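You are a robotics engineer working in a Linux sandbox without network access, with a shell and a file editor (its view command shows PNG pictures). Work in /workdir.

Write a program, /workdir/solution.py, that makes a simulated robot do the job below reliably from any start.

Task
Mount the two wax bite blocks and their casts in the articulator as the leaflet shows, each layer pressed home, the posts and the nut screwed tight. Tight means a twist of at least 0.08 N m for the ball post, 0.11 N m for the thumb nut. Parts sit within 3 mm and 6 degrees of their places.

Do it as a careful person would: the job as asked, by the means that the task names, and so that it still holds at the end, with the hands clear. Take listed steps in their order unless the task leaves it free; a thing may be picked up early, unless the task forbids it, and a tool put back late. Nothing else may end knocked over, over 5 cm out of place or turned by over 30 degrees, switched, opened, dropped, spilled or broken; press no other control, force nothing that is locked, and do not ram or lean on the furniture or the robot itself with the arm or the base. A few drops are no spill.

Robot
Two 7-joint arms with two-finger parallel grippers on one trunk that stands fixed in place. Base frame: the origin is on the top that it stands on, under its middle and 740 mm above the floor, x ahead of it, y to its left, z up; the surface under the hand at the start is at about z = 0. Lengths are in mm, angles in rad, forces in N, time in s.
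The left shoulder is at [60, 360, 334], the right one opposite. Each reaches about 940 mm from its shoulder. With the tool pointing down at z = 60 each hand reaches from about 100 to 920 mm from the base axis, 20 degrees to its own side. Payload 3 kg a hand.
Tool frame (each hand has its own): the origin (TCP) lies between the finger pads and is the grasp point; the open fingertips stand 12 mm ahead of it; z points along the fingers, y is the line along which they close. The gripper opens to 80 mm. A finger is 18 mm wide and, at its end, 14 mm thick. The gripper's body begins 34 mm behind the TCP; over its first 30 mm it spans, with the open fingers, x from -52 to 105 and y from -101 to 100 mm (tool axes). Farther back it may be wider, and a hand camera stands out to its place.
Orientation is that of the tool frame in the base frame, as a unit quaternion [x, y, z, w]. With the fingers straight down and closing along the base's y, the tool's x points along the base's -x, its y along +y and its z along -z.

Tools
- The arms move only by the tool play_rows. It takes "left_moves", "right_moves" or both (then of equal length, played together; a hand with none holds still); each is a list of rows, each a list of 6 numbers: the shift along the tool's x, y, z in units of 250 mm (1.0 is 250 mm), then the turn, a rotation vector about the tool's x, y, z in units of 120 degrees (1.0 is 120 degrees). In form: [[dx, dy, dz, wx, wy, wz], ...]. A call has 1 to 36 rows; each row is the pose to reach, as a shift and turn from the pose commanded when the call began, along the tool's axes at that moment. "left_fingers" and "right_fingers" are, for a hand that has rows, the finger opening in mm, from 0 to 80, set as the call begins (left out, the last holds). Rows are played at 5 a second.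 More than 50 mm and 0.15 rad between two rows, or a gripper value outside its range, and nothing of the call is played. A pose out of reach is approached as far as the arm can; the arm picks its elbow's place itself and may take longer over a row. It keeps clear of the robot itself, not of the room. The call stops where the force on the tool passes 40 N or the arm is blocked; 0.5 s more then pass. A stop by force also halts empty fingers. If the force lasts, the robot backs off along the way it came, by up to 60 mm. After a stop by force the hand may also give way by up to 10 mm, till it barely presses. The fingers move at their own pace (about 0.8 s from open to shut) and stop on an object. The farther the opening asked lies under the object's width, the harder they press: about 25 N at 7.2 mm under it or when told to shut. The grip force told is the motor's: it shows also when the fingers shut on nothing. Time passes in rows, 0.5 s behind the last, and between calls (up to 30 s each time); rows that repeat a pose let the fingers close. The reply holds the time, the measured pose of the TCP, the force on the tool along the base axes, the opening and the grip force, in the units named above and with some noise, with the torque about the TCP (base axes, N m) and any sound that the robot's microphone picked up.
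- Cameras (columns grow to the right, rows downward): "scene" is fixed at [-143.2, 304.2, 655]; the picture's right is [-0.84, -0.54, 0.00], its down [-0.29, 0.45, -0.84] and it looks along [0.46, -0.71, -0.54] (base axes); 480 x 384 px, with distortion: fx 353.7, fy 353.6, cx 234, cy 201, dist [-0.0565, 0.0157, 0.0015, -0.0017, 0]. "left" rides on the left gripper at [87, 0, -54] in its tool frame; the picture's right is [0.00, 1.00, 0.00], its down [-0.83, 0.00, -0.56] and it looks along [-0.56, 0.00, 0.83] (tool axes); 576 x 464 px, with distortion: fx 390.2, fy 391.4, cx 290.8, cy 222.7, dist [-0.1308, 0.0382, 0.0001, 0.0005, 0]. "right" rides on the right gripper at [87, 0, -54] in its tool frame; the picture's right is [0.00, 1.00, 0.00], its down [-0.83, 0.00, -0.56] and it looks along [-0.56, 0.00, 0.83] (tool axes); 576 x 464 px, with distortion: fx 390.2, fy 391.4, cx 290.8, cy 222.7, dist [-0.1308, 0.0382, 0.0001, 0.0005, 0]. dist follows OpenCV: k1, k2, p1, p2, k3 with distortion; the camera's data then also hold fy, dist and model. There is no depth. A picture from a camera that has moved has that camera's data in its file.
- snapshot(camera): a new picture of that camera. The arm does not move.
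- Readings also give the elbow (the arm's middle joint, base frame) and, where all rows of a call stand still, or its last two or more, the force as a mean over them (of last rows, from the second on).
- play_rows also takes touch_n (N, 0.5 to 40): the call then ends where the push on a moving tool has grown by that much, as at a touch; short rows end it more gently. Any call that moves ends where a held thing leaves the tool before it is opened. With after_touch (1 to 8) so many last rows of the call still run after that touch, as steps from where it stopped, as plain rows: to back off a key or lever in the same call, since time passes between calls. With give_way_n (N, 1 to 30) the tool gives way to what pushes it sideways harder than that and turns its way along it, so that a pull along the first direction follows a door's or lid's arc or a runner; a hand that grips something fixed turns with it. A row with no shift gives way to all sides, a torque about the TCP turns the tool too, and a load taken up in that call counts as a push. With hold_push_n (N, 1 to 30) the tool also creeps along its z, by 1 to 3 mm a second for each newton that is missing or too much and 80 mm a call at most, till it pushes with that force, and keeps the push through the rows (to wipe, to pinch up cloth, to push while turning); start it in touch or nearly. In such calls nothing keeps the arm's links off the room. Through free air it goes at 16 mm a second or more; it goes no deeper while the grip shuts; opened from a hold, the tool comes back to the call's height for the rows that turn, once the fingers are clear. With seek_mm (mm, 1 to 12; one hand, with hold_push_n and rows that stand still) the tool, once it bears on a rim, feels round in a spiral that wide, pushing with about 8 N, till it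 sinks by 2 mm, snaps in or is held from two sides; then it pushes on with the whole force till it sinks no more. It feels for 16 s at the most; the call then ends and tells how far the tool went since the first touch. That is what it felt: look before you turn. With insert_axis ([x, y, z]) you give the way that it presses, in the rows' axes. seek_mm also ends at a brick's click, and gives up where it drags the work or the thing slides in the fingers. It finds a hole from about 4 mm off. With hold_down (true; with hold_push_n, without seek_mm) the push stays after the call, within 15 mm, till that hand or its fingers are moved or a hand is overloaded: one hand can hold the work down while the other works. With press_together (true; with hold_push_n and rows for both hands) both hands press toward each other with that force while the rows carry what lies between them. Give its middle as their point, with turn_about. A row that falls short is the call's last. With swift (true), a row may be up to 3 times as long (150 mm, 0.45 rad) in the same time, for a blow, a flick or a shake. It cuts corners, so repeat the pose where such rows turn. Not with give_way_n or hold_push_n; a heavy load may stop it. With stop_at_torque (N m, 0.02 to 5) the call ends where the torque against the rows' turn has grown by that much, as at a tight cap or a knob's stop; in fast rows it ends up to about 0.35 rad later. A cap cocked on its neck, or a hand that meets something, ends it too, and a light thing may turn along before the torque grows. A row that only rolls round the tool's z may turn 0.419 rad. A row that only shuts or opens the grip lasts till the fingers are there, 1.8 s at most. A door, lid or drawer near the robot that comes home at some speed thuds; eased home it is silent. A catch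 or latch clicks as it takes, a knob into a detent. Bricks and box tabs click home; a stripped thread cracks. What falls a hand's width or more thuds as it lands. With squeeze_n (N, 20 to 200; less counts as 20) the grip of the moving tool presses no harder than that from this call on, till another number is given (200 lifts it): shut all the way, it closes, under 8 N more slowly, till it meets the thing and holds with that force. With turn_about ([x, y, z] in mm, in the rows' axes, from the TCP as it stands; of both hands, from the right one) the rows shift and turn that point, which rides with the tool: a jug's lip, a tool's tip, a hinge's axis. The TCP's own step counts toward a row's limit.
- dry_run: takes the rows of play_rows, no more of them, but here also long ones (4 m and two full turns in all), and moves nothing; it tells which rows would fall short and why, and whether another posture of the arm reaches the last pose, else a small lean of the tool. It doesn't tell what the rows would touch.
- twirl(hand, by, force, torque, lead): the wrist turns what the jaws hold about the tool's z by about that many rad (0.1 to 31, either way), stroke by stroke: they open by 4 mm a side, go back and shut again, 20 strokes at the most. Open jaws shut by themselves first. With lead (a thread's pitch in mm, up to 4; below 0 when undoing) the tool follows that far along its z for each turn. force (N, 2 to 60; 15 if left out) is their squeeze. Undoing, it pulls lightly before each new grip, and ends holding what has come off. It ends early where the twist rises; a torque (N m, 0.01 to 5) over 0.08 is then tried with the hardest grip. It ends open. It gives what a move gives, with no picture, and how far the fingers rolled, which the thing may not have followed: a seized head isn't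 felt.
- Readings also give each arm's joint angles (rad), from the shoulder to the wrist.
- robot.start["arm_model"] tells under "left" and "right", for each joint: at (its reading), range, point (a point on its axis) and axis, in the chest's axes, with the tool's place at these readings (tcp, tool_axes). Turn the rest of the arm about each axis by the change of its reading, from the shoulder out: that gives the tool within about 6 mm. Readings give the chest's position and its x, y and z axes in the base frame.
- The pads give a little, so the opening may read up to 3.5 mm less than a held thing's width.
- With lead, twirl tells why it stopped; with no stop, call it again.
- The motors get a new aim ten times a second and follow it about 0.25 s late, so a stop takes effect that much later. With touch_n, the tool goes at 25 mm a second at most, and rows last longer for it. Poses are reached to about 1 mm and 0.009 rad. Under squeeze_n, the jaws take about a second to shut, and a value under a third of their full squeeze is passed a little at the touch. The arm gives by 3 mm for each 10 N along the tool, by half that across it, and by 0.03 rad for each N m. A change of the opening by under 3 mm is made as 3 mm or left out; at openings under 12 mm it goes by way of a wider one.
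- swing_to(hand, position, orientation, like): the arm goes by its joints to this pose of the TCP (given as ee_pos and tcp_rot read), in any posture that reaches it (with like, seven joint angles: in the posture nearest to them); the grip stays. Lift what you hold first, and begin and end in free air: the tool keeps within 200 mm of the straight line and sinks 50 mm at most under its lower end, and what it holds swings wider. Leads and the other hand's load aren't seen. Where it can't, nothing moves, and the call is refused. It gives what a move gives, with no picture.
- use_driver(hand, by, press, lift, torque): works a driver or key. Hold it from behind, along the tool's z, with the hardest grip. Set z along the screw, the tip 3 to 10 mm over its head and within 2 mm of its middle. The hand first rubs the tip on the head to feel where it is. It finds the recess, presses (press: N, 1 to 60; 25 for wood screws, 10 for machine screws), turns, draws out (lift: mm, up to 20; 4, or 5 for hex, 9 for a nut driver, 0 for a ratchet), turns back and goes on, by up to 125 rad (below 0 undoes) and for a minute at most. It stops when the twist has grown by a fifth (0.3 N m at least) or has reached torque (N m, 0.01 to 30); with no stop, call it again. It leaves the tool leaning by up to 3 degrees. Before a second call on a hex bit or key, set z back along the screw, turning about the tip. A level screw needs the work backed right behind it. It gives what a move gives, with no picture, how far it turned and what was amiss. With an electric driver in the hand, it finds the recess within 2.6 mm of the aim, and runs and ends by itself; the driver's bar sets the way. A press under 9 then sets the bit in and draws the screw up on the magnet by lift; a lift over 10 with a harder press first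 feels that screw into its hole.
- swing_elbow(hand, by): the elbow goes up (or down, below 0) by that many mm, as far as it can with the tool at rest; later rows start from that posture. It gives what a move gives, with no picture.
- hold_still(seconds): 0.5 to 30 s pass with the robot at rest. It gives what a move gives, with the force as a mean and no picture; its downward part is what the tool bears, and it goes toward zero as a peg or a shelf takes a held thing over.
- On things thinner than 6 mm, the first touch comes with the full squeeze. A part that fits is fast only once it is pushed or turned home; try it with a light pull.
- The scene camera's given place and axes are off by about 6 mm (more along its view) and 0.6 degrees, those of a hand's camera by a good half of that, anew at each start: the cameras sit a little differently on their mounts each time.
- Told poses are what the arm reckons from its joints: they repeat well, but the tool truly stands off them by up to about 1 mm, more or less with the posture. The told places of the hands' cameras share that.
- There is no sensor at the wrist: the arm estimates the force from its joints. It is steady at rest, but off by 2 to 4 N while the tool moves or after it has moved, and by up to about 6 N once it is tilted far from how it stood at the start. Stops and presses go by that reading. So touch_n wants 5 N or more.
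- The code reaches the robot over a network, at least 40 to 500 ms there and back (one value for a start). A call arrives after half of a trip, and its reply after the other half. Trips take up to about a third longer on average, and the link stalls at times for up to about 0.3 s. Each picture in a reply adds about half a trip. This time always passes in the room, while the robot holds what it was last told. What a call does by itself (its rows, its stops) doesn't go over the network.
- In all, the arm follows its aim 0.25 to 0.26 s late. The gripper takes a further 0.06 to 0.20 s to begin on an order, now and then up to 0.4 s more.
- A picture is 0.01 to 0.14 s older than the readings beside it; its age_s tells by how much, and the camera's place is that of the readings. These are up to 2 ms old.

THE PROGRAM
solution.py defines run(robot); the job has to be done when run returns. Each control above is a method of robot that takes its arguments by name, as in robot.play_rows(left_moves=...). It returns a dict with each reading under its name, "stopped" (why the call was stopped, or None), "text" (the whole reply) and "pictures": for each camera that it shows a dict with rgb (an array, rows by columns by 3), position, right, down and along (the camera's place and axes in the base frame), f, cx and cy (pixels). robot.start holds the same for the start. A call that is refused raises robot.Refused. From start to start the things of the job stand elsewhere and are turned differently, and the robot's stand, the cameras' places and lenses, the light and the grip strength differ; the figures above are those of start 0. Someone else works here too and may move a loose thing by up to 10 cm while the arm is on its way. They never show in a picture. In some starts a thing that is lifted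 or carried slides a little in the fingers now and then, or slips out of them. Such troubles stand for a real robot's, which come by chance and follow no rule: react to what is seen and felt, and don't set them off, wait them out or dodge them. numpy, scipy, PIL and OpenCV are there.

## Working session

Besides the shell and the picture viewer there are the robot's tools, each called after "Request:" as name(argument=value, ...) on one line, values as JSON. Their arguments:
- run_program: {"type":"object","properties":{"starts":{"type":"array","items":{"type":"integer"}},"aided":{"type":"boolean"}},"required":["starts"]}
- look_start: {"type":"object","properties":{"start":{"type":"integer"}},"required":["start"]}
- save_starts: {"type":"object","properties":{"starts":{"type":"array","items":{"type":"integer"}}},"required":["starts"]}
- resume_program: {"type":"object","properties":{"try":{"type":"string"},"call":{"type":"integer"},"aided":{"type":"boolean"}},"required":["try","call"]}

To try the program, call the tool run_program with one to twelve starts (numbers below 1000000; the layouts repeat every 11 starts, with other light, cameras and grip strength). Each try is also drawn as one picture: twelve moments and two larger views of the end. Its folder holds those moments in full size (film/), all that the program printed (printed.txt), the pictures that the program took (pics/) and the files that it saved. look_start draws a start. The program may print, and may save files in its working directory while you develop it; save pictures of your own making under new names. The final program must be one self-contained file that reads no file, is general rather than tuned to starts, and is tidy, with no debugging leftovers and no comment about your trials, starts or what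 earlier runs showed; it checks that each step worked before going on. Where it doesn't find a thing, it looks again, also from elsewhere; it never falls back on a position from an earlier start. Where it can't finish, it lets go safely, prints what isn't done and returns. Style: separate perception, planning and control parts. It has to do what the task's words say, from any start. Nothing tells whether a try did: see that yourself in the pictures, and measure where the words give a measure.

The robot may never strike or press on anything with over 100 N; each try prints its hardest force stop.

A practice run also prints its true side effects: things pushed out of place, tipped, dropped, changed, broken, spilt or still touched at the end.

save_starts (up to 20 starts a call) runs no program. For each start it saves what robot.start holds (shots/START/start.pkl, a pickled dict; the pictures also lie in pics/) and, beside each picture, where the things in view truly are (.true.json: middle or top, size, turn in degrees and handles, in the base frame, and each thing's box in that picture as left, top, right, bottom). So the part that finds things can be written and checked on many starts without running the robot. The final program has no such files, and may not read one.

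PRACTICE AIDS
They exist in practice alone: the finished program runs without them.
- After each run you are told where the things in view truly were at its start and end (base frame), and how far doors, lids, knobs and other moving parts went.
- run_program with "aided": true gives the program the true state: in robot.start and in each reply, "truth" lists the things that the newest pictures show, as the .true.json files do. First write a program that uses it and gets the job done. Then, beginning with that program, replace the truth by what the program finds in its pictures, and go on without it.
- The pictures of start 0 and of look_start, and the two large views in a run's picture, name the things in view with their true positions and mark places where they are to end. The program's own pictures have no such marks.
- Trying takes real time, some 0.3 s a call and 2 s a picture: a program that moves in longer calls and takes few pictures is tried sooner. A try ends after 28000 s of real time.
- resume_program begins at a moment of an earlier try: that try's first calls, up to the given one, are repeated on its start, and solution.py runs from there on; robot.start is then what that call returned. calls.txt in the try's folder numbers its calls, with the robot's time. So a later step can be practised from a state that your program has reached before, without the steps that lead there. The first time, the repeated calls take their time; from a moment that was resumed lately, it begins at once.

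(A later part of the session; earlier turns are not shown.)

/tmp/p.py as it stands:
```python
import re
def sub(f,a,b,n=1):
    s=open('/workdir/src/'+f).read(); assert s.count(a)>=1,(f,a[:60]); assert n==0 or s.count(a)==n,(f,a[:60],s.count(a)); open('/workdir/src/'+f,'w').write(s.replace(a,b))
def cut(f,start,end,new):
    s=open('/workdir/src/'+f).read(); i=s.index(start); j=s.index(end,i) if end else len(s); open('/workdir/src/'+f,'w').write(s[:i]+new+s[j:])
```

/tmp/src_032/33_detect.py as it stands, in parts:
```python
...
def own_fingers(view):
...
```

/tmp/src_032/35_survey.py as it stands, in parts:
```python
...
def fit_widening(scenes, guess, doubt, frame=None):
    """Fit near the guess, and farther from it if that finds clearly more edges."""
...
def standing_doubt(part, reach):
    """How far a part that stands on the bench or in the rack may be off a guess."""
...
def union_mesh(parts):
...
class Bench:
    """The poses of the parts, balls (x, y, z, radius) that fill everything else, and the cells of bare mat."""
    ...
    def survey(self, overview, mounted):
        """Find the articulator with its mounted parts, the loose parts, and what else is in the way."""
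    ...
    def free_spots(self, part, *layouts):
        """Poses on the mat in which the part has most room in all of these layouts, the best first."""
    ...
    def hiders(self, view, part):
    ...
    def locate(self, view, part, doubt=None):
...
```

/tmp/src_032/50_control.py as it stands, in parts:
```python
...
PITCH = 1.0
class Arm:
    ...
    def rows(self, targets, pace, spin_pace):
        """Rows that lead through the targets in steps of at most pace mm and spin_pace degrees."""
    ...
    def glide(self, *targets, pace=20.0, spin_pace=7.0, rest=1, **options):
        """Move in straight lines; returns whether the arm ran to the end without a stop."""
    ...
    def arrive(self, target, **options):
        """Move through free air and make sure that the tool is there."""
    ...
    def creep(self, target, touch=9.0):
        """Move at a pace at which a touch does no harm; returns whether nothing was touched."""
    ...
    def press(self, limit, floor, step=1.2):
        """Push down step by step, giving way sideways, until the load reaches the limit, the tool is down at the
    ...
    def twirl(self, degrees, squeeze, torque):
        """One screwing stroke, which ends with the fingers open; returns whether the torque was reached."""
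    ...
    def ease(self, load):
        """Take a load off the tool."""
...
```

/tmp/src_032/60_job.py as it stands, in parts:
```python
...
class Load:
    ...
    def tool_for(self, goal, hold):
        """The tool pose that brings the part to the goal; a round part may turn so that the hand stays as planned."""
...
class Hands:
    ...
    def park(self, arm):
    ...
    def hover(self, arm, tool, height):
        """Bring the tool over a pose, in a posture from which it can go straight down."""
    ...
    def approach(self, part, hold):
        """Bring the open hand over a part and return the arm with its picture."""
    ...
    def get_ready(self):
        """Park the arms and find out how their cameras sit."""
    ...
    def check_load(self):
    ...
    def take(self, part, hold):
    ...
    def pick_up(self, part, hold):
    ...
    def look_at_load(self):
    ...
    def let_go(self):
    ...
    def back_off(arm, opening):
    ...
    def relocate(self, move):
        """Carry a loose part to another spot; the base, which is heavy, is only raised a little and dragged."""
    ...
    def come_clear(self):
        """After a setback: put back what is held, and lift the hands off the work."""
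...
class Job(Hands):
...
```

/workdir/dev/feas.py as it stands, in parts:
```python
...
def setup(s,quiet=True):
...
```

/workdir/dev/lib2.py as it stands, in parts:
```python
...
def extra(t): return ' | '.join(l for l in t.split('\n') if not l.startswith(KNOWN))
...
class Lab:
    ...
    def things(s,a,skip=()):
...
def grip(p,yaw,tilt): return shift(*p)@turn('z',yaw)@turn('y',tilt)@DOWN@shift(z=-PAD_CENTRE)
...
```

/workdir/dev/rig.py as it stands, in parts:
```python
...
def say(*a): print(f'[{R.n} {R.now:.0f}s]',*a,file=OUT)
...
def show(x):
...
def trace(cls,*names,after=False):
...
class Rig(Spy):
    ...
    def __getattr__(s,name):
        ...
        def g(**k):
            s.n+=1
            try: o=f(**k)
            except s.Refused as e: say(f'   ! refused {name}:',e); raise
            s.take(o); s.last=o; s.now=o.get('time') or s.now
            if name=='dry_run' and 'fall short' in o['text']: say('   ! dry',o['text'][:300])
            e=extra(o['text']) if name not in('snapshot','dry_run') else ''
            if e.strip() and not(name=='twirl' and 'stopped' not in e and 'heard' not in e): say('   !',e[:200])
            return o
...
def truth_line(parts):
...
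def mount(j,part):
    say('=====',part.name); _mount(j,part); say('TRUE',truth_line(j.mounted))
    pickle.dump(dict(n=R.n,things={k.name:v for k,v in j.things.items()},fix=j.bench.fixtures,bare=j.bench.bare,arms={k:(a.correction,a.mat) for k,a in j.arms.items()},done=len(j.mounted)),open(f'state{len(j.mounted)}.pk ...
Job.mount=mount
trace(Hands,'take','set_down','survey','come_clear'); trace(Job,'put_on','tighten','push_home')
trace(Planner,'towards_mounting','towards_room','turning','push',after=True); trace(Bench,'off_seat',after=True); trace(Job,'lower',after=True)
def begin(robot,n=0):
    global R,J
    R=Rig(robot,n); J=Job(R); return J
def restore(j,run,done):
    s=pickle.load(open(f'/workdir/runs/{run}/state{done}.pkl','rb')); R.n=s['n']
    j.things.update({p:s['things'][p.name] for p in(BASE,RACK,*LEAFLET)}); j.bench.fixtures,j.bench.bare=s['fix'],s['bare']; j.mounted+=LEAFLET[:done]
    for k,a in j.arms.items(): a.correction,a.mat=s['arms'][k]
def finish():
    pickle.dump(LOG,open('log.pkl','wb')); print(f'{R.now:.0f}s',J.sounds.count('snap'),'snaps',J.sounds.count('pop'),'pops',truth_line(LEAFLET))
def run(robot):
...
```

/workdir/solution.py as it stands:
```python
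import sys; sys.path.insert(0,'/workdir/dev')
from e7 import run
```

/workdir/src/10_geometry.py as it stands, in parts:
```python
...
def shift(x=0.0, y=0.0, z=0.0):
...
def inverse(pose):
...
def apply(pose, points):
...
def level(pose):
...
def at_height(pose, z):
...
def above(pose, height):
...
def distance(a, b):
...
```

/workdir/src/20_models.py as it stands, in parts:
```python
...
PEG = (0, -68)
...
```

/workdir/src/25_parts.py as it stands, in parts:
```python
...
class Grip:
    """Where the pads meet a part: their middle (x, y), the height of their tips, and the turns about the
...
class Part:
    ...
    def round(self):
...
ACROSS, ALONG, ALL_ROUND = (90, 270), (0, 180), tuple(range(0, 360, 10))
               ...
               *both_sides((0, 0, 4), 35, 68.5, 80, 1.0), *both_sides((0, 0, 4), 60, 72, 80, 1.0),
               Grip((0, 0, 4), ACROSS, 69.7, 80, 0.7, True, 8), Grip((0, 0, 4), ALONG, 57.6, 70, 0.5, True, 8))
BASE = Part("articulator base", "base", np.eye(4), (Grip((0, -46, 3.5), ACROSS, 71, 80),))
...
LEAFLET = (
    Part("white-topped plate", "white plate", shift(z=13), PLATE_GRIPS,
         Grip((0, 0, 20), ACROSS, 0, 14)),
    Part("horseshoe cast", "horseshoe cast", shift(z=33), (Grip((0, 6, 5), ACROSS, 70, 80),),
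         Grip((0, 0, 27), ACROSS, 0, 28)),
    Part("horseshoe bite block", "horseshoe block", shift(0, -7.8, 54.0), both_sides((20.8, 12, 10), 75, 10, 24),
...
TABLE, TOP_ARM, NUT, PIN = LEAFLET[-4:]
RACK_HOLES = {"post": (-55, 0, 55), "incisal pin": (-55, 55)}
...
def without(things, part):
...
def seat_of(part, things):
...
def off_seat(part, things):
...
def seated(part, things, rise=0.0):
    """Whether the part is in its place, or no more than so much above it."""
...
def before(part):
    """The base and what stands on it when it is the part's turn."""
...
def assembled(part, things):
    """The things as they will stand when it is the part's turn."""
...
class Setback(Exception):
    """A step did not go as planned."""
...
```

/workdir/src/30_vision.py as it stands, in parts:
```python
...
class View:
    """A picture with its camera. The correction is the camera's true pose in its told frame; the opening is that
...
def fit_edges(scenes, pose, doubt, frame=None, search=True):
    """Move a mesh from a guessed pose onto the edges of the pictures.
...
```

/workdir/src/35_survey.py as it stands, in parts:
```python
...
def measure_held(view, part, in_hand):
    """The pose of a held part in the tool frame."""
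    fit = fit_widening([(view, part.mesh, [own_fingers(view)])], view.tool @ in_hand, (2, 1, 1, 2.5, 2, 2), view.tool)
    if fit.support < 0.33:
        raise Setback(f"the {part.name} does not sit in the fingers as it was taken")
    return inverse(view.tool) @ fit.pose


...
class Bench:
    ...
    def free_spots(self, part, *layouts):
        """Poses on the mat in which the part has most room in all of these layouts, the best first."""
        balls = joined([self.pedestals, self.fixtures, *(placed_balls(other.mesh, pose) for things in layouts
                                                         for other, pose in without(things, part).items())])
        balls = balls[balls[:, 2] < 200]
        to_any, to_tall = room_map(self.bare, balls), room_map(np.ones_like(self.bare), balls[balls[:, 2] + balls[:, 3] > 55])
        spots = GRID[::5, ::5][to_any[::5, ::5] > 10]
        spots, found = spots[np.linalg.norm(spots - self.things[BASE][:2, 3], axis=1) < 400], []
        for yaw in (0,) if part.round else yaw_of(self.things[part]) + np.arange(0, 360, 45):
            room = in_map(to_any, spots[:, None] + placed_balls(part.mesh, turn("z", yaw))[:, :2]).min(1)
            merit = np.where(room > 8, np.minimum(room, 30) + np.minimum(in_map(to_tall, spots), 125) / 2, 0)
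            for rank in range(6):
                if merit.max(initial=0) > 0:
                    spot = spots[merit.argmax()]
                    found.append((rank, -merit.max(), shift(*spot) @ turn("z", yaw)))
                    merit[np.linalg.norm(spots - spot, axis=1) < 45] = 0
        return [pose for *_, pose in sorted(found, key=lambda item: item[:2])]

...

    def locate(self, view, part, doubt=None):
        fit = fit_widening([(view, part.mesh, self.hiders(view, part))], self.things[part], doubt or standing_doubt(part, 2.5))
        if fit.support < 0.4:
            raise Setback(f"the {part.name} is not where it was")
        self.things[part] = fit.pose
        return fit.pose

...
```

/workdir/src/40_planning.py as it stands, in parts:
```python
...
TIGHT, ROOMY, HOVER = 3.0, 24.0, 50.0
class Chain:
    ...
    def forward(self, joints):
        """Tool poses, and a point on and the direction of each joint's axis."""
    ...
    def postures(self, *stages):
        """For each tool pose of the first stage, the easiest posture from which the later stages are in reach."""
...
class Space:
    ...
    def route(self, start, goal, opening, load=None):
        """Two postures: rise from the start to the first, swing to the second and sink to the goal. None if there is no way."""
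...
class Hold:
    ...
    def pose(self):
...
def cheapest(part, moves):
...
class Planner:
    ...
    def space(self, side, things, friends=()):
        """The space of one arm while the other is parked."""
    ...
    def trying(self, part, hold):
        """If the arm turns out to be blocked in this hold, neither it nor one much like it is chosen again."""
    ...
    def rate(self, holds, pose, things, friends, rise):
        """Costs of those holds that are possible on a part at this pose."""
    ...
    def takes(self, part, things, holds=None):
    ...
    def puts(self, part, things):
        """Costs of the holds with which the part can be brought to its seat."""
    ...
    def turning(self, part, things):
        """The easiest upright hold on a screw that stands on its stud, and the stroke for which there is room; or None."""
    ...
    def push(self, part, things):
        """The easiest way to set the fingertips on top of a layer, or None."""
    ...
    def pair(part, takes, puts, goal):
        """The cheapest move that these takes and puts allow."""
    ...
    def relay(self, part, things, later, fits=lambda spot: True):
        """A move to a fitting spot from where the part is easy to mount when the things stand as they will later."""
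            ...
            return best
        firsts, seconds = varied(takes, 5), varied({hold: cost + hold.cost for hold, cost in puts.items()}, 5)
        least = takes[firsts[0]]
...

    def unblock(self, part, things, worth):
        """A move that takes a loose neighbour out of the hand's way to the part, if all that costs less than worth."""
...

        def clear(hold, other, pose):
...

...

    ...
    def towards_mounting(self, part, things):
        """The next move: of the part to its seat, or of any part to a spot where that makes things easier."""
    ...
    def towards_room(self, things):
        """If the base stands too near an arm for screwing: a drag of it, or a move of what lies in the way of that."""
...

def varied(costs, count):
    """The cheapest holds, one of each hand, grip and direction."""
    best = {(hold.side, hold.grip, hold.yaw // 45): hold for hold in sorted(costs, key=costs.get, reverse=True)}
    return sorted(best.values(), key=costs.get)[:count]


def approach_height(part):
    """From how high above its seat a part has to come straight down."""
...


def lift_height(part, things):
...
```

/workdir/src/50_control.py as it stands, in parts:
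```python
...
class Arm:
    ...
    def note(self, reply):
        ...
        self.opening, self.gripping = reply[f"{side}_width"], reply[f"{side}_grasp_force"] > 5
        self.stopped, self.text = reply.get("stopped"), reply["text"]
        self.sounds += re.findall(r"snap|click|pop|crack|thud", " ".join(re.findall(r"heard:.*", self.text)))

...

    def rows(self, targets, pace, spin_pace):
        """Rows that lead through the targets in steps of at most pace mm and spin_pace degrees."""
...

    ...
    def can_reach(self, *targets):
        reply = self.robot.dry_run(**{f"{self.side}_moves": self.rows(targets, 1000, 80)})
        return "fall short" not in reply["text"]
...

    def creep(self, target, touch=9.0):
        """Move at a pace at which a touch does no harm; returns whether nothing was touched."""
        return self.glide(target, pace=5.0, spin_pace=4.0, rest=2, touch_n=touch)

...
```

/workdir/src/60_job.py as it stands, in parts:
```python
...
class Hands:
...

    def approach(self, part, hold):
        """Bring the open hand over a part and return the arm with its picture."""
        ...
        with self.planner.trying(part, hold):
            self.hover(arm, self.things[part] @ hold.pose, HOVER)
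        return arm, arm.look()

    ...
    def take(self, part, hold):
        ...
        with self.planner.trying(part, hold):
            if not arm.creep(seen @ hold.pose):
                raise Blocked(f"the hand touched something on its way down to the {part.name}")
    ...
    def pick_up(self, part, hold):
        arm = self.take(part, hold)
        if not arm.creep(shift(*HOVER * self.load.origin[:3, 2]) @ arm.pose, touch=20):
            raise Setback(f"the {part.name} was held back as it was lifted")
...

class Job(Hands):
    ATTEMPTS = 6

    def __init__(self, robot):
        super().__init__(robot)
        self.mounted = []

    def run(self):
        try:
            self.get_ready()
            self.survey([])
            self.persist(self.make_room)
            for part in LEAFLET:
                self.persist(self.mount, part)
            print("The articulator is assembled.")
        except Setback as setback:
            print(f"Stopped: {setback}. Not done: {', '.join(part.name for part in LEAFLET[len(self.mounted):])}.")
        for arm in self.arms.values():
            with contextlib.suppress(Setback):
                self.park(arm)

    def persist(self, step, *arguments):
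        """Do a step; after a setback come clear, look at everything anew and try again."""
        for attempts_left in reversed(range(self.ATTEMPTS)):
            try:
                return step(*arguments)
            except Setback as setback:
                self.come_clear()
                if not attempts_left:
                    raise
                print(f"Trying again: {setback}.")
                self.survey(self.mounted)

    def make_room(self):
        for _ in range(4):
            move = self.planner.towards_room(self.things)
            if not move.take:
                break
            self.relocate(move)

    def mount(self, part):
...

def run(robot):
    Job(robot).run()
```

View /tmp/a.png

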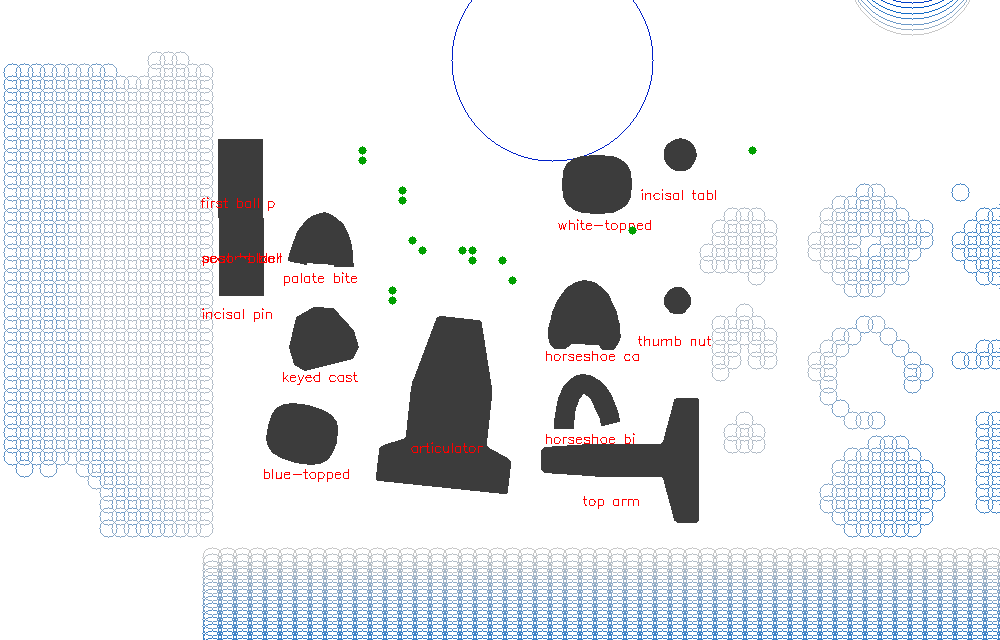

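```bash
cd /workdir; cat > /tmp/e.py <<'E'
exec(open('/tmp/p.py').read())
G,M,P,V,D,S,L,C,J='10_geometry.py 20_models.py 25_parts.py 30_vision.py 33_detect.py 35_survey.py 40_planning.py 50_control.py 60_job.py'.split()
sub(P,'Grip((0, 0, 4), ACROSS, 69.7, 80, 0.7, True, 8), Grip((0, 0, 4), ALONG, 57.6, 70, 0.5, True, 8))','Grip((0, 0, 4), ACROSS, 69.7, 80, 0.9, aside=7), Grip((0, 0, 4), ALONG, 57.6, 70, 0.7, aside=7))')
cut(L,'        firsts, seconds = varied(takes, 5)','    def unblock','''        onwards = {hold: cost + hold.cost for hold, cost in puts.items()}
        firsts, seconds = varied(takes, 5 if part.round else 10), varied(onwards, 5 if part.round else 40)
        least = min(takes.values()) + min(onwards.values())
        if part.round:
            firsts, seconds = ([replace(hold, yaw=(hold.yaw + step) % 360) for hold in holds for step in range(0, 360, 60)]
                               for holds in (firsts, seconds))
        for tried, spot in enumerate(filter(fits, self.bench.free_spots(part, things, later))):
            move = self.pair(part, takes, self.rate(firsts, spot, {**things, part: spot}, [part], HOVER), spot)
            if move.cost < best.cost:
                onward = self.pair(part, self.takes(part, {**later, part: spot}, seconds), puts, spot)
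                best = cheapest(part, [best, replace(move, cost=move.cost + onward.cost)])
            if best.cost < least + 0.5 + tried / 8:
                break
        return best

''')
cut(L,'def varied(costs','def approach_height','''def varied(costs, count):
    """The cheapest holds, one of each hand, grip, direction and kind of tilt."""
    best = {(hold.side, hold.grip, hold.yaw // 45, round(hold.tilt / 22)): hold for hold in sorted(costs, key=costs.get, reverse=True)}
    return sorted(best.values(), key=costs.get)[:count]


''')
sub(S,'for rank in range(6):','for rank in range(8):')
cut(S,'    def locate(self, view','','''    def locate(self, view, part, doubt=None, pivot=0.0):
        """Measure a part near where it is taken to be; its lean is in doubt about a point so far up its axis."""
        guess = self.things[part]
        fit = fit_widening([(view, part.mesh, self.hiders(view, part))], guess, doubt or standing_doubt(part, 2.5),
                           guess @ shift(z=pivot))
        if fit.support < 0.4:
            raise Setback(f"the {part.name} is not where it was")
        self.things[part] = fit.pose
        return fit.pose

    def locate_articulator(self, view, part):
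        """Measure the base together with what has been mounted on it before this part."""
        scene = (view, union_mesh(before(part)), [own_fingers(view), (part.mesh, self.things[part])])
        fit = fit_edges([scene], at_height(level(self.things[BASE]), 0.2), (2, 2, 0.7, 0.05, 0.05, 1))
        if fit.support < 0.36:
            raise Setback("the articulator is not where it was")
        self.things.update({other: level(fit.pose) @ other.seat for other in before(part)})

    def inspect(self, view, part):
        """Measure a part that has been put on the articulator, and the articulator in the same picture."""
        self.locate_articulator(view, part)
        if part is PIN:
            return self.locate(view, PIN, (1, 1, 1, 1.5, 1.5, 0), PIN.lead_in - 8)
        return self.locate(view, part, (1, 1, 2, 1, 1, 0 if part.round else 2))
''')
sub(S,'''    fit = fit_widening([(view, part.mesh, [own_fingers(view)])], view.tool @ in_hand, (2, 1, 1, 2.5, 2, 2), view.tool)''',
'''    doubt = (1.2, 1, 0.5, 2, 2, 0) if part.kind in RACK_HOLES else (2, 1, 1, 2.5, 2, 2)
    fit = fit_widening([(view, part.mesh, [own_fingers(view)])], view.tool @ in_hand, doubt, view.tool)''')
# control
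cut(C,'        self.sounds += re.findall','    def rows(','''        self.listen(reply)

    def listen(self, reply):
        self.sounds += re.findall(r"snap|pop|crack|thud", " ".join(re.findall(r"heard:.*", reply["text"])))
        return reply

    def look(self):
        picture = self.listen(self.robot.snapshot(camera=self.side))["pictures"][self.side]
        return View(picture, self.correction, self.opening)

''')
sub(C,'''reply = self.robot.dry_run(**{f"{self.side}_moves": self.rows(targets, 1000, 80)})''','''reply = self.listen(self.robot.dry_run(**{f"{self.side}_moves": self.rows(targets, 1000, 80)}))''')
sub(C,'''    def creep(self, target, touch=9.0):''','''    def creep(self, *targets, touch=9.0):''')
sub(C,'''return self.glide(target, pace=5.0, spin_pace=4.0, rest=2, touch_n=touch)''','''return self.glide(*targets, pace=5.0, spin_pace=4.0, rest=2, touch_n=touch)''')
sub(C,'''self.stopped, self.text = reply.get("stopped"), reply["text"]''','''self.stopped = reply.get("stopped")''')
# hands
sub(J,'''    def approach(self, part, hold):''','''    def approach(self, part, hold, height=HOVER):''')
sub(J,'''            self.hover(arm, self.things[part] @ hold.pose, HOVER)
''','''            self.hover(arm, self.things[part] @ hold.pose, height)
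''')
sub(J,'''    def approach(self, part, hold, height=HOVER):''','''    def approach(self, part, hold):''')
sub(J,'''self.things[part] @ hold.pose, height)
''','''self.things[part] @ hold.pose, HOVER)
''')
sub(J,'''            if not arm.creep(seen @ hold.pose):''','''            if not arm.creep(above(seen @ hold.pose, 30), seen @ hold.pose):''')
sub(J,'''        arm = self.take(part, hold)
        if not arm.creep(shift(*HOVER * self.load.origin[:3, 2]) @ arm.pose, touch=20):''','''        arm, height = self.take(part, hold), lift_height(part, self.things)
        if not arm.creep(shift(*height * self.load.origin[:3, 2]) @ arm.pose, touch=20):''')
cut(J,'class Job(Hands):','def run(robot)','''class Job(Hands):
    ATTEMPTS = 8

    def __init__(self, robot):
        super().__init__(robot)
        self.mounted = []

    def run(self):
        try:
            self.get_ready()
            self.survey([])
            self.persist(self.make_room)
            for part in LEAFLET:
                self.persist(self.mount, part)
                self.mounted.append(part)
            print("The articulator is assembled.")
        except Setback as setback:
            print(f"Stopped: {setback}. Not done: {', '.join(part.name for part in LEAFLET[len(self.mounted):])}.")
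        for arm in self.arms.values():
            with contextlib.suppress(Setback):
                self.park(arm)

    def persist(self, step, *arguments):
        """Do a step; after a setback come clear, look at everything anew and try again."""
        for attempts_left in reversed(range(self.ATTEMPTS)):
            try:
                return step(*arguments)
            except Setback as setback:
                self.come_clear()
                if not attempts_left:
                    raise
                print(f"Trying again: {setback}.")
                self.survey(self.mounted)

    def make_room(self):
        for _ in range(4):
            move = self.planner.towards_room(self.things)
            if not move.take:
                break
            self.relocate(move)

    def mount(self, part):
        if not seated(part, self.things, part.thread + 2):
            self.put_on(self.bring(part))
            if not seated(part, self.things, part.thread + 2):
                raise Setback(f"the {part.name} did not land on its seat")
        if part.thread:
            self.tighten(part)
        self.press_layers(part)
        if not seated(part, self.things):
            raise Setback(f"the {part.name} is not down on its seat")

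    def loose_layers(self, part):
        """How many of the push fits up to this part have not been heard to snap home, or have popped out since."""
        fits = sum(other.snaps for other in (*self.mounted, part))
        return fits - self.sounds.count("snap") + self.sounds.count("pop") - self.written_off

    def press_layers(self, part):
        """Press on the newest push fit, or on top of the stack, until all of them are home."""
        top = next(other for other in (part, *self.mounted[::-1]) if other.snaps and (other is part or other is not TABLE))
        for force in (29, 36):
            if self.loose_layers(part) > 0:
                self.push_home(top, force)
        if self.loose_layers(part) > 0:
            print(f"A layer under the {top.name} was pressed hard, but was not heard to snap home.")
        self.written_off += self.loose_layers(part)

    def bring(self, part):
        """Take the part and hold it over its seat; returns the hold for putting it on."""
        for _ in range(6):
            move = self.planner.towards_mounting(part, self.things)
            if not move.take:
                break
            if move.part is part and distance(move.goal, seat_of(part, self.things)) < 1:
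                self.pick_up(part, move.take)
                with self.planner.trying(part, move.put):
                    self.hover(self.load.arm, move.goal @ move.put.pose, approach_height(part))
                return move.put
            self.relocate(move)
        self.planner.banned.clear()
        raise Setback(f"there is no room to take the {part.name} and put it on")

    def aim(self, hold):
        """Hold the load just over its seat, measure both in one picture, and return the tool pose for the seat."""
        load, part = self.load, self.load.part
        if not load.arm.creep(above(load.tool_for(seat_of(part, self.things), hold), part.lead_in + 8)):
            raise Setback(f"the {part.name} touched something on its way")
        view = self.look_at_load()
        self.bench.locate_articulator(view, part)
        seat = seat_of(part, self.things)
        if part is PIN:
            seat[:2, 3] = apply(self.bench.locate(view, TOP_ARM, (1, 1, 0.1, 0.1, 0.1, 1)), (*PEG, 17))[:2]
        return load.tool_for(seat, hold)

    def lower(self, tool):
        """Bring the load down, feeling its way where it enters and where it lands; returns how high it stayed."""
        arm, part, floor = self.load.arm, self.load.part, tool[2, 3]
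        arm.arrive(above(tool, part.lead_in + 5), pace=5)
        arm.creep(above(tool, part.lead_in), touch=6)
        for _ in range(4):
            last = arm.pose[2, 3] < floor + 14
            load = arm.press(part.force, floor - 3 if last else arm.pose[2, 3] - 9)
            if last or load[2] >= part.force:
                break
            if not arm.glide(at_height(arm.pose, floor + 4), pace=2.5, touch_n=7):
                arm.glide(above(arm.pose, 3), rest=2)
        height = arm.pose[2, 3] - floor
        arm.ease(load)
        return height

    def put_on(self, hold):
        arm, part = self.load.arm, self.load.part
        for _ in range(3):
            height = self.lower(self.aim(hold))
            self.check_load()
            if height < part.thread + 4 or (part.snaps and self.loose_layers(part) <= 0):
                self.let_go()
                return self.bench.inspect(arm.look(), part)
            arm.creep(above(arm.pose, part.lead_in + 8 - height), touch=20)
        raise Setback(f"the {part.name} does not go down onto its seat")

    def push_home(self, part, force):
        hold = self.planner.push(part, self.things)
        if hold is None:
            raise Setback(f"there is no room to press on the {part.name}")
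        arm, view = self.approach(part, hold)
        self.bench.inspect(view, part)
        tool = seat_of(part, self.things) @ level(off_seat(part, self.things)) @ hold.pose
        arm.creep(above(tool, 6))
        arm.press(force, tool[2, 3] - 10, step=1.5)
        arm.creep(above(tool, HOVER), touch=20)
        self.bench.inspect(arm.look(), part)

    def tighten(self, part):
        """Screw a part down its stud, stroke by stroke, until it takes the torque."""
        way = self.planner.turning(part, self.things)
        if way is None:
            raise Setback(f"there is no room to turn the {part.name}")
        hold, stroke = way
        height = np.clip(off_seat(part, self.things)[2, 3], 0, part.thread)
        self.things[part] = above(seat_of(part, self.things), height)
        arm, view = self.approach(part, hold)
        axis = self.bench.inspect(view, part) @ shift(z=hold.pose[2, 3])
        tool = seat_of(part, self.things) @ hold.pose
        tool[:2, 3] = axis[:2, 3]
        arm.creep(above(tool, height))
        for turned in range(0, int(360 * (part.thread / PITCH + 3)), stroke):
            arm.glide(above(tool, max(0, height - turned * PITCH / 360)), spin_pace=8.4, rest=2)
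            if arm.twirl(stroke, 20, part.torque):
                self.back_off(arm, hold.grip.opening)
                return self.bench.inspect(arm.look(), part)
        raise Setback(f"the {part.name} does not get tight")


''')
sub(J,'        self.mounted = []\n','        self.mounted, self.written_off = [], 0\n')
E
python /tmp/e.py
python - <<'E'
s=open('/workdir/dev/rig.py').read()
s=s.replace("e=extra(o['text']) if name not in('snapshot','dry_run') else ''","e=extra(o['text']) if name not in('snapshot','dry_run') else ' '.join(name+' '+h for h in re.findall('heard:.*',o['text']))")
s=s.replace("say('TRUE',truth_line(j.mounted))","say('TRUE',truth_line([*j.mounted,part]),'loose',j.written_off)").replace("done=len(j.mounted)),open(f'state{len(j.mounted)}.pkl','wb'))","sounds=j.sounds,off=j.written_off),open(f'state{len(j.mounted)+1}.pkl','wb'))")
s=s.replace("trace(Bench,'off_seat',after=True); ","")
s=s.replace("def begin(","""_inspect=Bench.inspect
def inspect(b,view,part):
    o=_inspect(b,view,part); say('inspect',part.name,show(off_seat(part,b.things))); return o
Bench.inspect=inspect
def begin(""")
s=s.replace("j.mounted+=LEAFLET[:done]","j.mounted+=LEAFLET[:done]; j.sounds+=s['sounds']; j.written_off=s['off']")
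s=s.replace("'pops',truth_line(LEAFLET))","'pops',J.sounds.count('thud'),'thuds',truth_line(LEAFLET))")
open('/workdir/dev/rig.py','w').write(s)
E
(python dev/feas.py s 11 13 15 17 19 21 > /tmp/f1.txt 2>&1 & python dev/feas.py s 12 14 16 18 20 > /tmp/f2.txt 2>&1; wait); cat /tmp/f1.txt /tmp/f2.txt
```

```text
== layout 0
  ROOM top arm                  3.2 r w32 y90 t0 r-7       r w32 y90 t0 r-7       [ 460. -290.] 0 3s
  ROOM articulator base         3.6 r w71 y90 t33 r0       r w71 y90 t33 r0       [ 407.9 -462.8] -96 2s
  white-topped plate            6.2 r w70a y90 t47 r0      r w70a y90 t47 r0      [ 407.9 -462.8] -96 7s
  palate bite block             3.3 r w51 y180 t33 r0      r w51 y180 t33 r0      [ 400.2 -462. ] -96 3s
     turning second ball post ('r w18 y180 t0 r0', 30)
  incisal table                 3.7 l w32a y260 t-26 r0    l w32a y40 t-26 r0     [ 340.3 -455.5] -96 4s
== layout 2
    relay palate bite block     4.8 l w63 y270 t-20 r0     l w63 y270 t-20 r0     [140.  90.] -150 3s
  keyed cast                    3.0 l w68 y305 t0 r0       l w68 y305 t0 r0       [ 262.1 -170.6] -89 1s
== layout 4
  ROOM top arm                  0.0 r w32 y90 t0 r0        r w32 y90 t0 r0        [ 450. -230.] -90 3s
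  ROOM articulator base         2.4 r w71 y90 t33 r0       r w71 y90 t33 r0       [ 403.1 -484. ] -77 2s
  white-topped plate            5.3 r w70 y90 t47 r0       r w70 y90 t47 r0       [ 403.1 -484. ] -77 9s
  palate bite block             4.6 r w51 y0 t10 r0        r w51 y0 t10 r0        [ 395.5 -485.7] -77 6s
     turning second ball post ('r w18 y180 t0 r0', 30)
  incisal table                 3.8 r w32 y310 t47 r0      r w32 y300 t47 r0      [ 336.8 -499.2] -77 5s
== layout 6
    relay keyed cast            3.5 l w66 y270 t26 r0      l w66 y270 t26 r0      [ 120. -120.] 53 4s
    relay top arm               2.4 l w32 y270 t0 r7       l w32 y270 t0 r7       [410.  10.] 135 1s
  incisal table                 2.5 l w32a y110 t-20 r0    l w32a y90 t-20 r0     [ 223.2 -165.4] -91 6s
== layout 8
  ROOM top arm                  1.0 r w32 y90 t0 r0        r w32 y90 t0 r0        [ 450. -230.] -88 3s
  ROOM articulator base         2.7 r w71 y90 t33 r0       r w71 y90 t33 r0       [ 400.7 -476.3] -86 2s
  white-topped plate            4.3 r w70 y90 t47 r0       r w70 y90 t47 r0       [ 400.7 -476.3] -86 10s
     turning second ball post ('r w18 y10 t0 r0', 30)
  incisal table                 7.7 r w32 y90 t40 r0       r w32 y330 t40 r0      [ 332.8 -481.2] -86 10s
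== layout 10
    relay keyed cast            1.9 l w58 y0 t10 r0        l w58 y0 t10 r0        [140. -90.] -87 2s
  top arm                       2.9 l w32 y270 t0 r0       l w32 y270 t0 r0       [ 291.2 -172. ] -95 1s
== layout 1
  palate bite block             2.6 l w62 y270 t-7 r0      l w62 y270 t-7 r0      [ 249.2 -171.2] -93 2s
  top arm                       3.8 l w32 y270 t0 r0       l w32 y270 t0 r0       [ 257.  -171.7] -93 0s
== layout 3
  palate bite block             6.7 r w51 y180 t47 r0      r w51 y180 t47 r0      [ 299.4 -162.1] -96 3s
  keyed cast                    3.0 l w68 y305 t0 r0       l w68 y305 t0 r0       [ 307.1 -162.8] -96 1s
    relay top arm               2.5 l w32 y270 t0 r7       l w32 y270 t0 r7       [ 150. -140.] 0 1s
  incisal table                 2.5 r w32 y70 t40 r0       r w32 y210 t40 r0      [ 239.5 -156. ] -96 7s
== layout 5
  keyed cast                    2.3 l w58 y0 t10 r0        l w58 y0 t10 r0        [ 305.9 -150.3] -89 1s
  incisal table                 2.5 l w32a y130 t-20 r0    l w32a y90 t-20 r0     [ 237.9 -151.5] -89 7s
    relay top arm               3.7 l w32 y90 t-7 r-7      l w32 y90 t-7 r-7      [190. -20.] 45 2s
== layout 7
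  top arm                       2.2 l w32 y270 t0 r0       l w32 y270 t0 r0       [ 275.9 -152. ] -88 1s
== layout 9
    relay top arm               0.2 l w32 y270 t0 r0       l w32 y270 t0 r0       [ 140. -100.] -1 2s
  incisal table                 3.1 l w32a y90 t-20 r0     l w32a y90 t-20 r0     [ 224.2 -151.3] -96 6s
```

```bash
cd /workdir; echo "import sys; sys.path.insert(0,'/workdir/dev')
from rig import run" > solution.py; cat dev/core.py; cd /tmp && python - <<'E'
import sys; sys.path.insert(0,'/workdir/dev')
import os; os.makedirs('/tmp/x_start13',exist_ok=True); os.chdir('/tmp/x_start13')
import rig
from why import *
pl,W=setup(13); ch=pl.chains['left']; print({k:np.round(v,2).tolist() for k,v in pl.parks.items()})
p=LEAFLET[3]; W=assembled(p,W); m=pl.towards_mounting(p,W); T=W[p]@m.take.pose
q,c=ch.postures(*(above(T,z) for z in(50,25,0))); t=time.time(); sp=pl.space('left',W); way=sp.route(pl.parks['left'],q[0],76); print(time.time()-t,ch.forward([*way,q[0]])[0][:,:3,3])
t=time.time(); sp=pl.space('left',without(W,p)); G=m.goal@m.put.pose; q2,c=ch.postures(*(above(G,z) for z in(50,25,0))); way=sp.route(q[0],q2[0],62,(p.mesh,inverse(m.take.pose))); print(time.time()-t,ch.forward([q[0],*way,q2[0]])[0][:,:3,3])
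E
```

```text
import glob
for _f in sorted(glob.glob('/workdir/src/*.py')):
    exec(compile(open(_f).read(),_f,'exec'))
{'left': [0.0, -0.71, 0.0, 1.7, 0.0, 2.15, 0.0], 'right': [-0.0, -0.71, 0.0, 1.7, 0.0, 2.15, 0.0]}
Traceback (most recent call last):
  File "<stdin>", line 6, in <module>
  File "/workdir/dev/rig.py", line 25, in g
    if after and o is not None: say(n,*map(show,a),'->',show(o))
                                ~~~^^^^^^^^^^^^^^^^^^^^^^^^^^^^^
  File "/workdir/dev/rig.py", line 7, in say
    def say(*a): print(f'[{R.n} {R.now:.0f}s]',*a,file=OUT)
                           ^^^
AttributeError: 'NoneType' object has no attribute 'n'
```

```bash
cd /workdir; ls; ls src dev; wc -l src/*.py; cat solution.py; cat dev/core.py; cat dev/rig.py
```

```text
dev
pics
runs
shots
solution.py
src
start0
dev:
__pycache__
ba.py
core.py
data.py
det.py
det2.py
e1.py
e2.py
e3.py
e4.py
e5.py
e6.py
e7.py
feas.py
finger.pkl
hand.py
kin.py
layouts.py
lib0.py
lib1.py
lib2.py
rig.py
shapes.pkl
shapes.py
sheet.py
show.py
survey_data.py
why.py

src:
10_geometry.py
20_models.py
25_parts.py
30_vision.py
33_detect.py
35_survey.py
40_planning.py
50_control.py
60_job.py
  198 src/10_geometry.py
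  102 src/20_models.py
  140 src/25_parts.py
  197 src/30_vision.py
  104 src/33_detect.py
  182 src/35_survey.py
  419 src/40_planning.py
  127 src/50_control.py
  361 src/60_job.py
 1830 total
import sys; sys.path.insert(0,'/workdir/dev')
from rig import run
import glob
for _f in sorted(glob.glob('/workdir/src/*.py')):
    exec(compile(open(_f).read(),_f,'exec'))
"""Development harness: traces the job into trace.txt, logs pictures and fits, prints a short summary."""
import sys,time,pickle,os,re,traceback,glob,shutil; sys.path.insert(0,'/workdir/dev')
import core
from lib2 import *
np.set_printoptions(precision=1,suppress=True,linewidth=220)
LOG=[]; R=None; OUT=open('trace.txt','w',buffering=1); J=None
def say(*a): print(f'[{R.n} {R.now:.0f}s]',*a,file=OUT)
def fmt(h): return f'{h.side[0]} w{h.grip.width:.0f}{"a" if h.grip.aside else ""} y{h.yaw:.0f} t{h.tilt} r{h.roll:.0f}' if h else '-'
def show(x):
    if isinstance(x,Part): return x.name
    if isinstance(x,Hold): return fmt(x)
    if isinstance(x,Arm): return x.side
    if isinstance(x,Move): return f'<{x.part.name} {x.cost:.1f} {fmt(x.take)} > {fmt(x.put)} @{show(x.goal)}>'
    if isinstance(x,np.ndarray): return str(np.r_[x[:3,3],yaw_of(x),lean_of(x)]) if x.shape==(4,4) else str(x)
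    if isinstance(x,(tuple,list)): return '('+', '.join(map(show,x))+')'
    if isinstance(x,float): return f'{x:.2f}'
    if isinstance(x,(View,dict,Overview)) or callable(x): return '.'
    return str(x)[:60]
def trace(cls,*names,after=False):
    for n in names:
        def wrap_(f,n=n):
            def g(self,*a,**k):
                if not after: say(n,*map(show,a))
                o=f(self,*a,**k)
                if after and o is not None: say(n,*map(show,a),'->',show(o))
                return o
            return g
        if hasattr(cls,n): setattr(cls,n,wrap_(getattr(cls,n)))
def watch_fit(name):
    f0=getattr(core,name)
    def fit(scenes,pose,doubt,frame=None,**k):
        f=f0(scenes,pose,doubt,frame,**k); who=sys._getframe(1).f_code.co_name; fr=pose if frame is None else frame
        if who in('<genexpr>','fit','fit_widening'): return f
        say(f'     fit {who} s={f.support:.2f} n={f.count} d={xyzr(inverse(fr)@f.pose@inverse(pose)@fr)}')
        if LOG: LOG[-1]['fits'].append((who,scenes[0][1].lofts,pose,f.pose,f.support,[(m.lofts,p) for m,p in scenes[0][2][:2]]))
        return f
    setattr(core,name,fit)
watch_fit('fit_edges'); watch_fit('fit_widening')
class Rig(Spy):
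    def __init__(s,r,n=0): super().__init__(r); s.n=n; s.now=0
    def __getattr__(s,name):
        f=getattr(s.r,name)
        def g(**k):
            s.n+=1
            try: o=f(**k)
            except s.Refused as e: say(f'   ! refused {name}:',e); raise
            s.take(o); s.last=o; s.now=o.get('time') or s.now
            if name=='dry_run' and 'fall short' in o['text']: say('   ! dry',o['text'][:300])
            e=extra(o['text']) if name not in('snapshot','dry_run') else ' '.join(name+' '+h for h in re.findall('heard:.*',o['text']))
            if e.strip() and not(name=='twirl' and 'stopped' not in e and 'heard' not in e): say('   !',e[:200])
            return o
        return g
_look=Arm.look
def look(a):
    v=_look(a); LOG.append(dict(pic=R.last['pictures'][a.side],cor=a.correction,w=a.opening,truth=R.last.get('truth'),side=a.side,n=R.n,fits=[])); return v
Arm.look=look
_press=Arm.press
def press_(a,limit,floor,*r,**k):
    F0=a.force; g=a.glide; rows=[]
    def glide(*x,**y):
        o=g(*x,**y); rows.append(f'{a.pose[2,3]-floor:.1f}:{(a.force-F0)[2]:.0f}({np.linalg.norm((a.force-F0)[:2]):.0f})'); return o
    a.glide=glide
    try: o=_press(a,limit,floor,*r,**k)
    finally: del a.glide
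    say('   press over floor',' '.join(rows)); return o
Arm.press=press_
_grasp=Arm.grasp
def grasp(a,sq): _grasp(a,sq); say(f'   grasp w={a.opening} f={R.last[a.side+"_grasp_force"]}')
Arm.grasp=grasp
_init=Setback.__init__
def init(s,*a): _init(s,*a); say('SETBACK',*a)
Setback.__init__=init
def truth_line(parts):
    if 'base' not in R.T: return ''
    B=inverse(tpose(R.T['base'])); o=[]
    for p in parts:
        ts=[t for t in (R.__dict__.get('posts',[]) if p.kind=='post' else [R.T.get(p.kind)]) if t]
        if not ts: continue
        d,t=min(((inverse(p.seat)@B@tpose(dict(t,yaw=t.get('yaw',0))),t) for t in ts),key=lambda x:np.linalg.norm(x[0][:3,3]))
        o.append(f"{p.kind[:3]+p.kind.split()[-1][0]} {d[0,3]:.0f},{d[1,3]:.0f},{d[2,3]:.0f}"+('' if p.round else f' y{yaw_of(d):.0f}')+(f" t{t.get('tilt')}" if t.get('tilt') else ''))
    return ' | '.join(o)
_mount=Job.mount
def mount(j,part):
    say('=====',part.name); _mount(j,part); say('TRUE',truth_line([*j.mounted,part]),'loose',j.written_off)
    pickle.dump(dict(n=R.n,things={k.name:v for k,v in j.things.items()},fix=j.bench.fixtures,bare=j.bench.bare,arms={k:(a.correction,a.mat) for k,a in j.arms.items()},sounds=j.sounds,off=j.written_off),open(f'state{len(j.mounted)+1}.pkl','wb'))
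Job.mount=mount
trace(Hands,'take','set_down','survey','come_clear'); trace(Job,'put_on','tighten','push_home')
trace(Planner,'towards_mounting','towards_room','turning','push',after=True); trace(Job,'lower',after=True)
_inspect=Bench.inspect
def inspect(b,view,part):
    o=_inspect(b,view,part); say('inspect',part.name,show(off_seat(part,b.things))); return o
Bench.inspect=inspect
def begin(robot,n=0):
    global R,J
    R=Rig(robot,n); J=Job(R); return J
def restore(j,run,done):
    s=pickle.load(open(f'/workdir/runs/{run}/state{done}.pkl','rb')); R.n=s['n']
    j.things.update({p:s['things'][p.name] for p in(BASE,RACK,*LEAFLET)}); j.bench.fixtures,j.bench.bare=s['fix'],s['bare']; j.mounted+=LEAFLET[:done]; j.sounds+=s['sounds']; j.written_off=s['off']
    for k,a in j.arms.items(): a.correction,a.mat=s['arms'][k]
def finish():
    pickle.dump(LOG,open('log.pkl','wb')); print(f'{R.now:.0f}s',J.sounds.count('snap'),'snaps',J.sounds.count('pop'),'pops',J.sounds.count('thud'),'thuds',truth_line(LEAFLET))
def run(robot):
    j=begin(robot)
    try: j.run()
    except Exception: traceback.print_exc(file=OUT); print(traceback.format_exc()[-400:])
    finally: finish()
```

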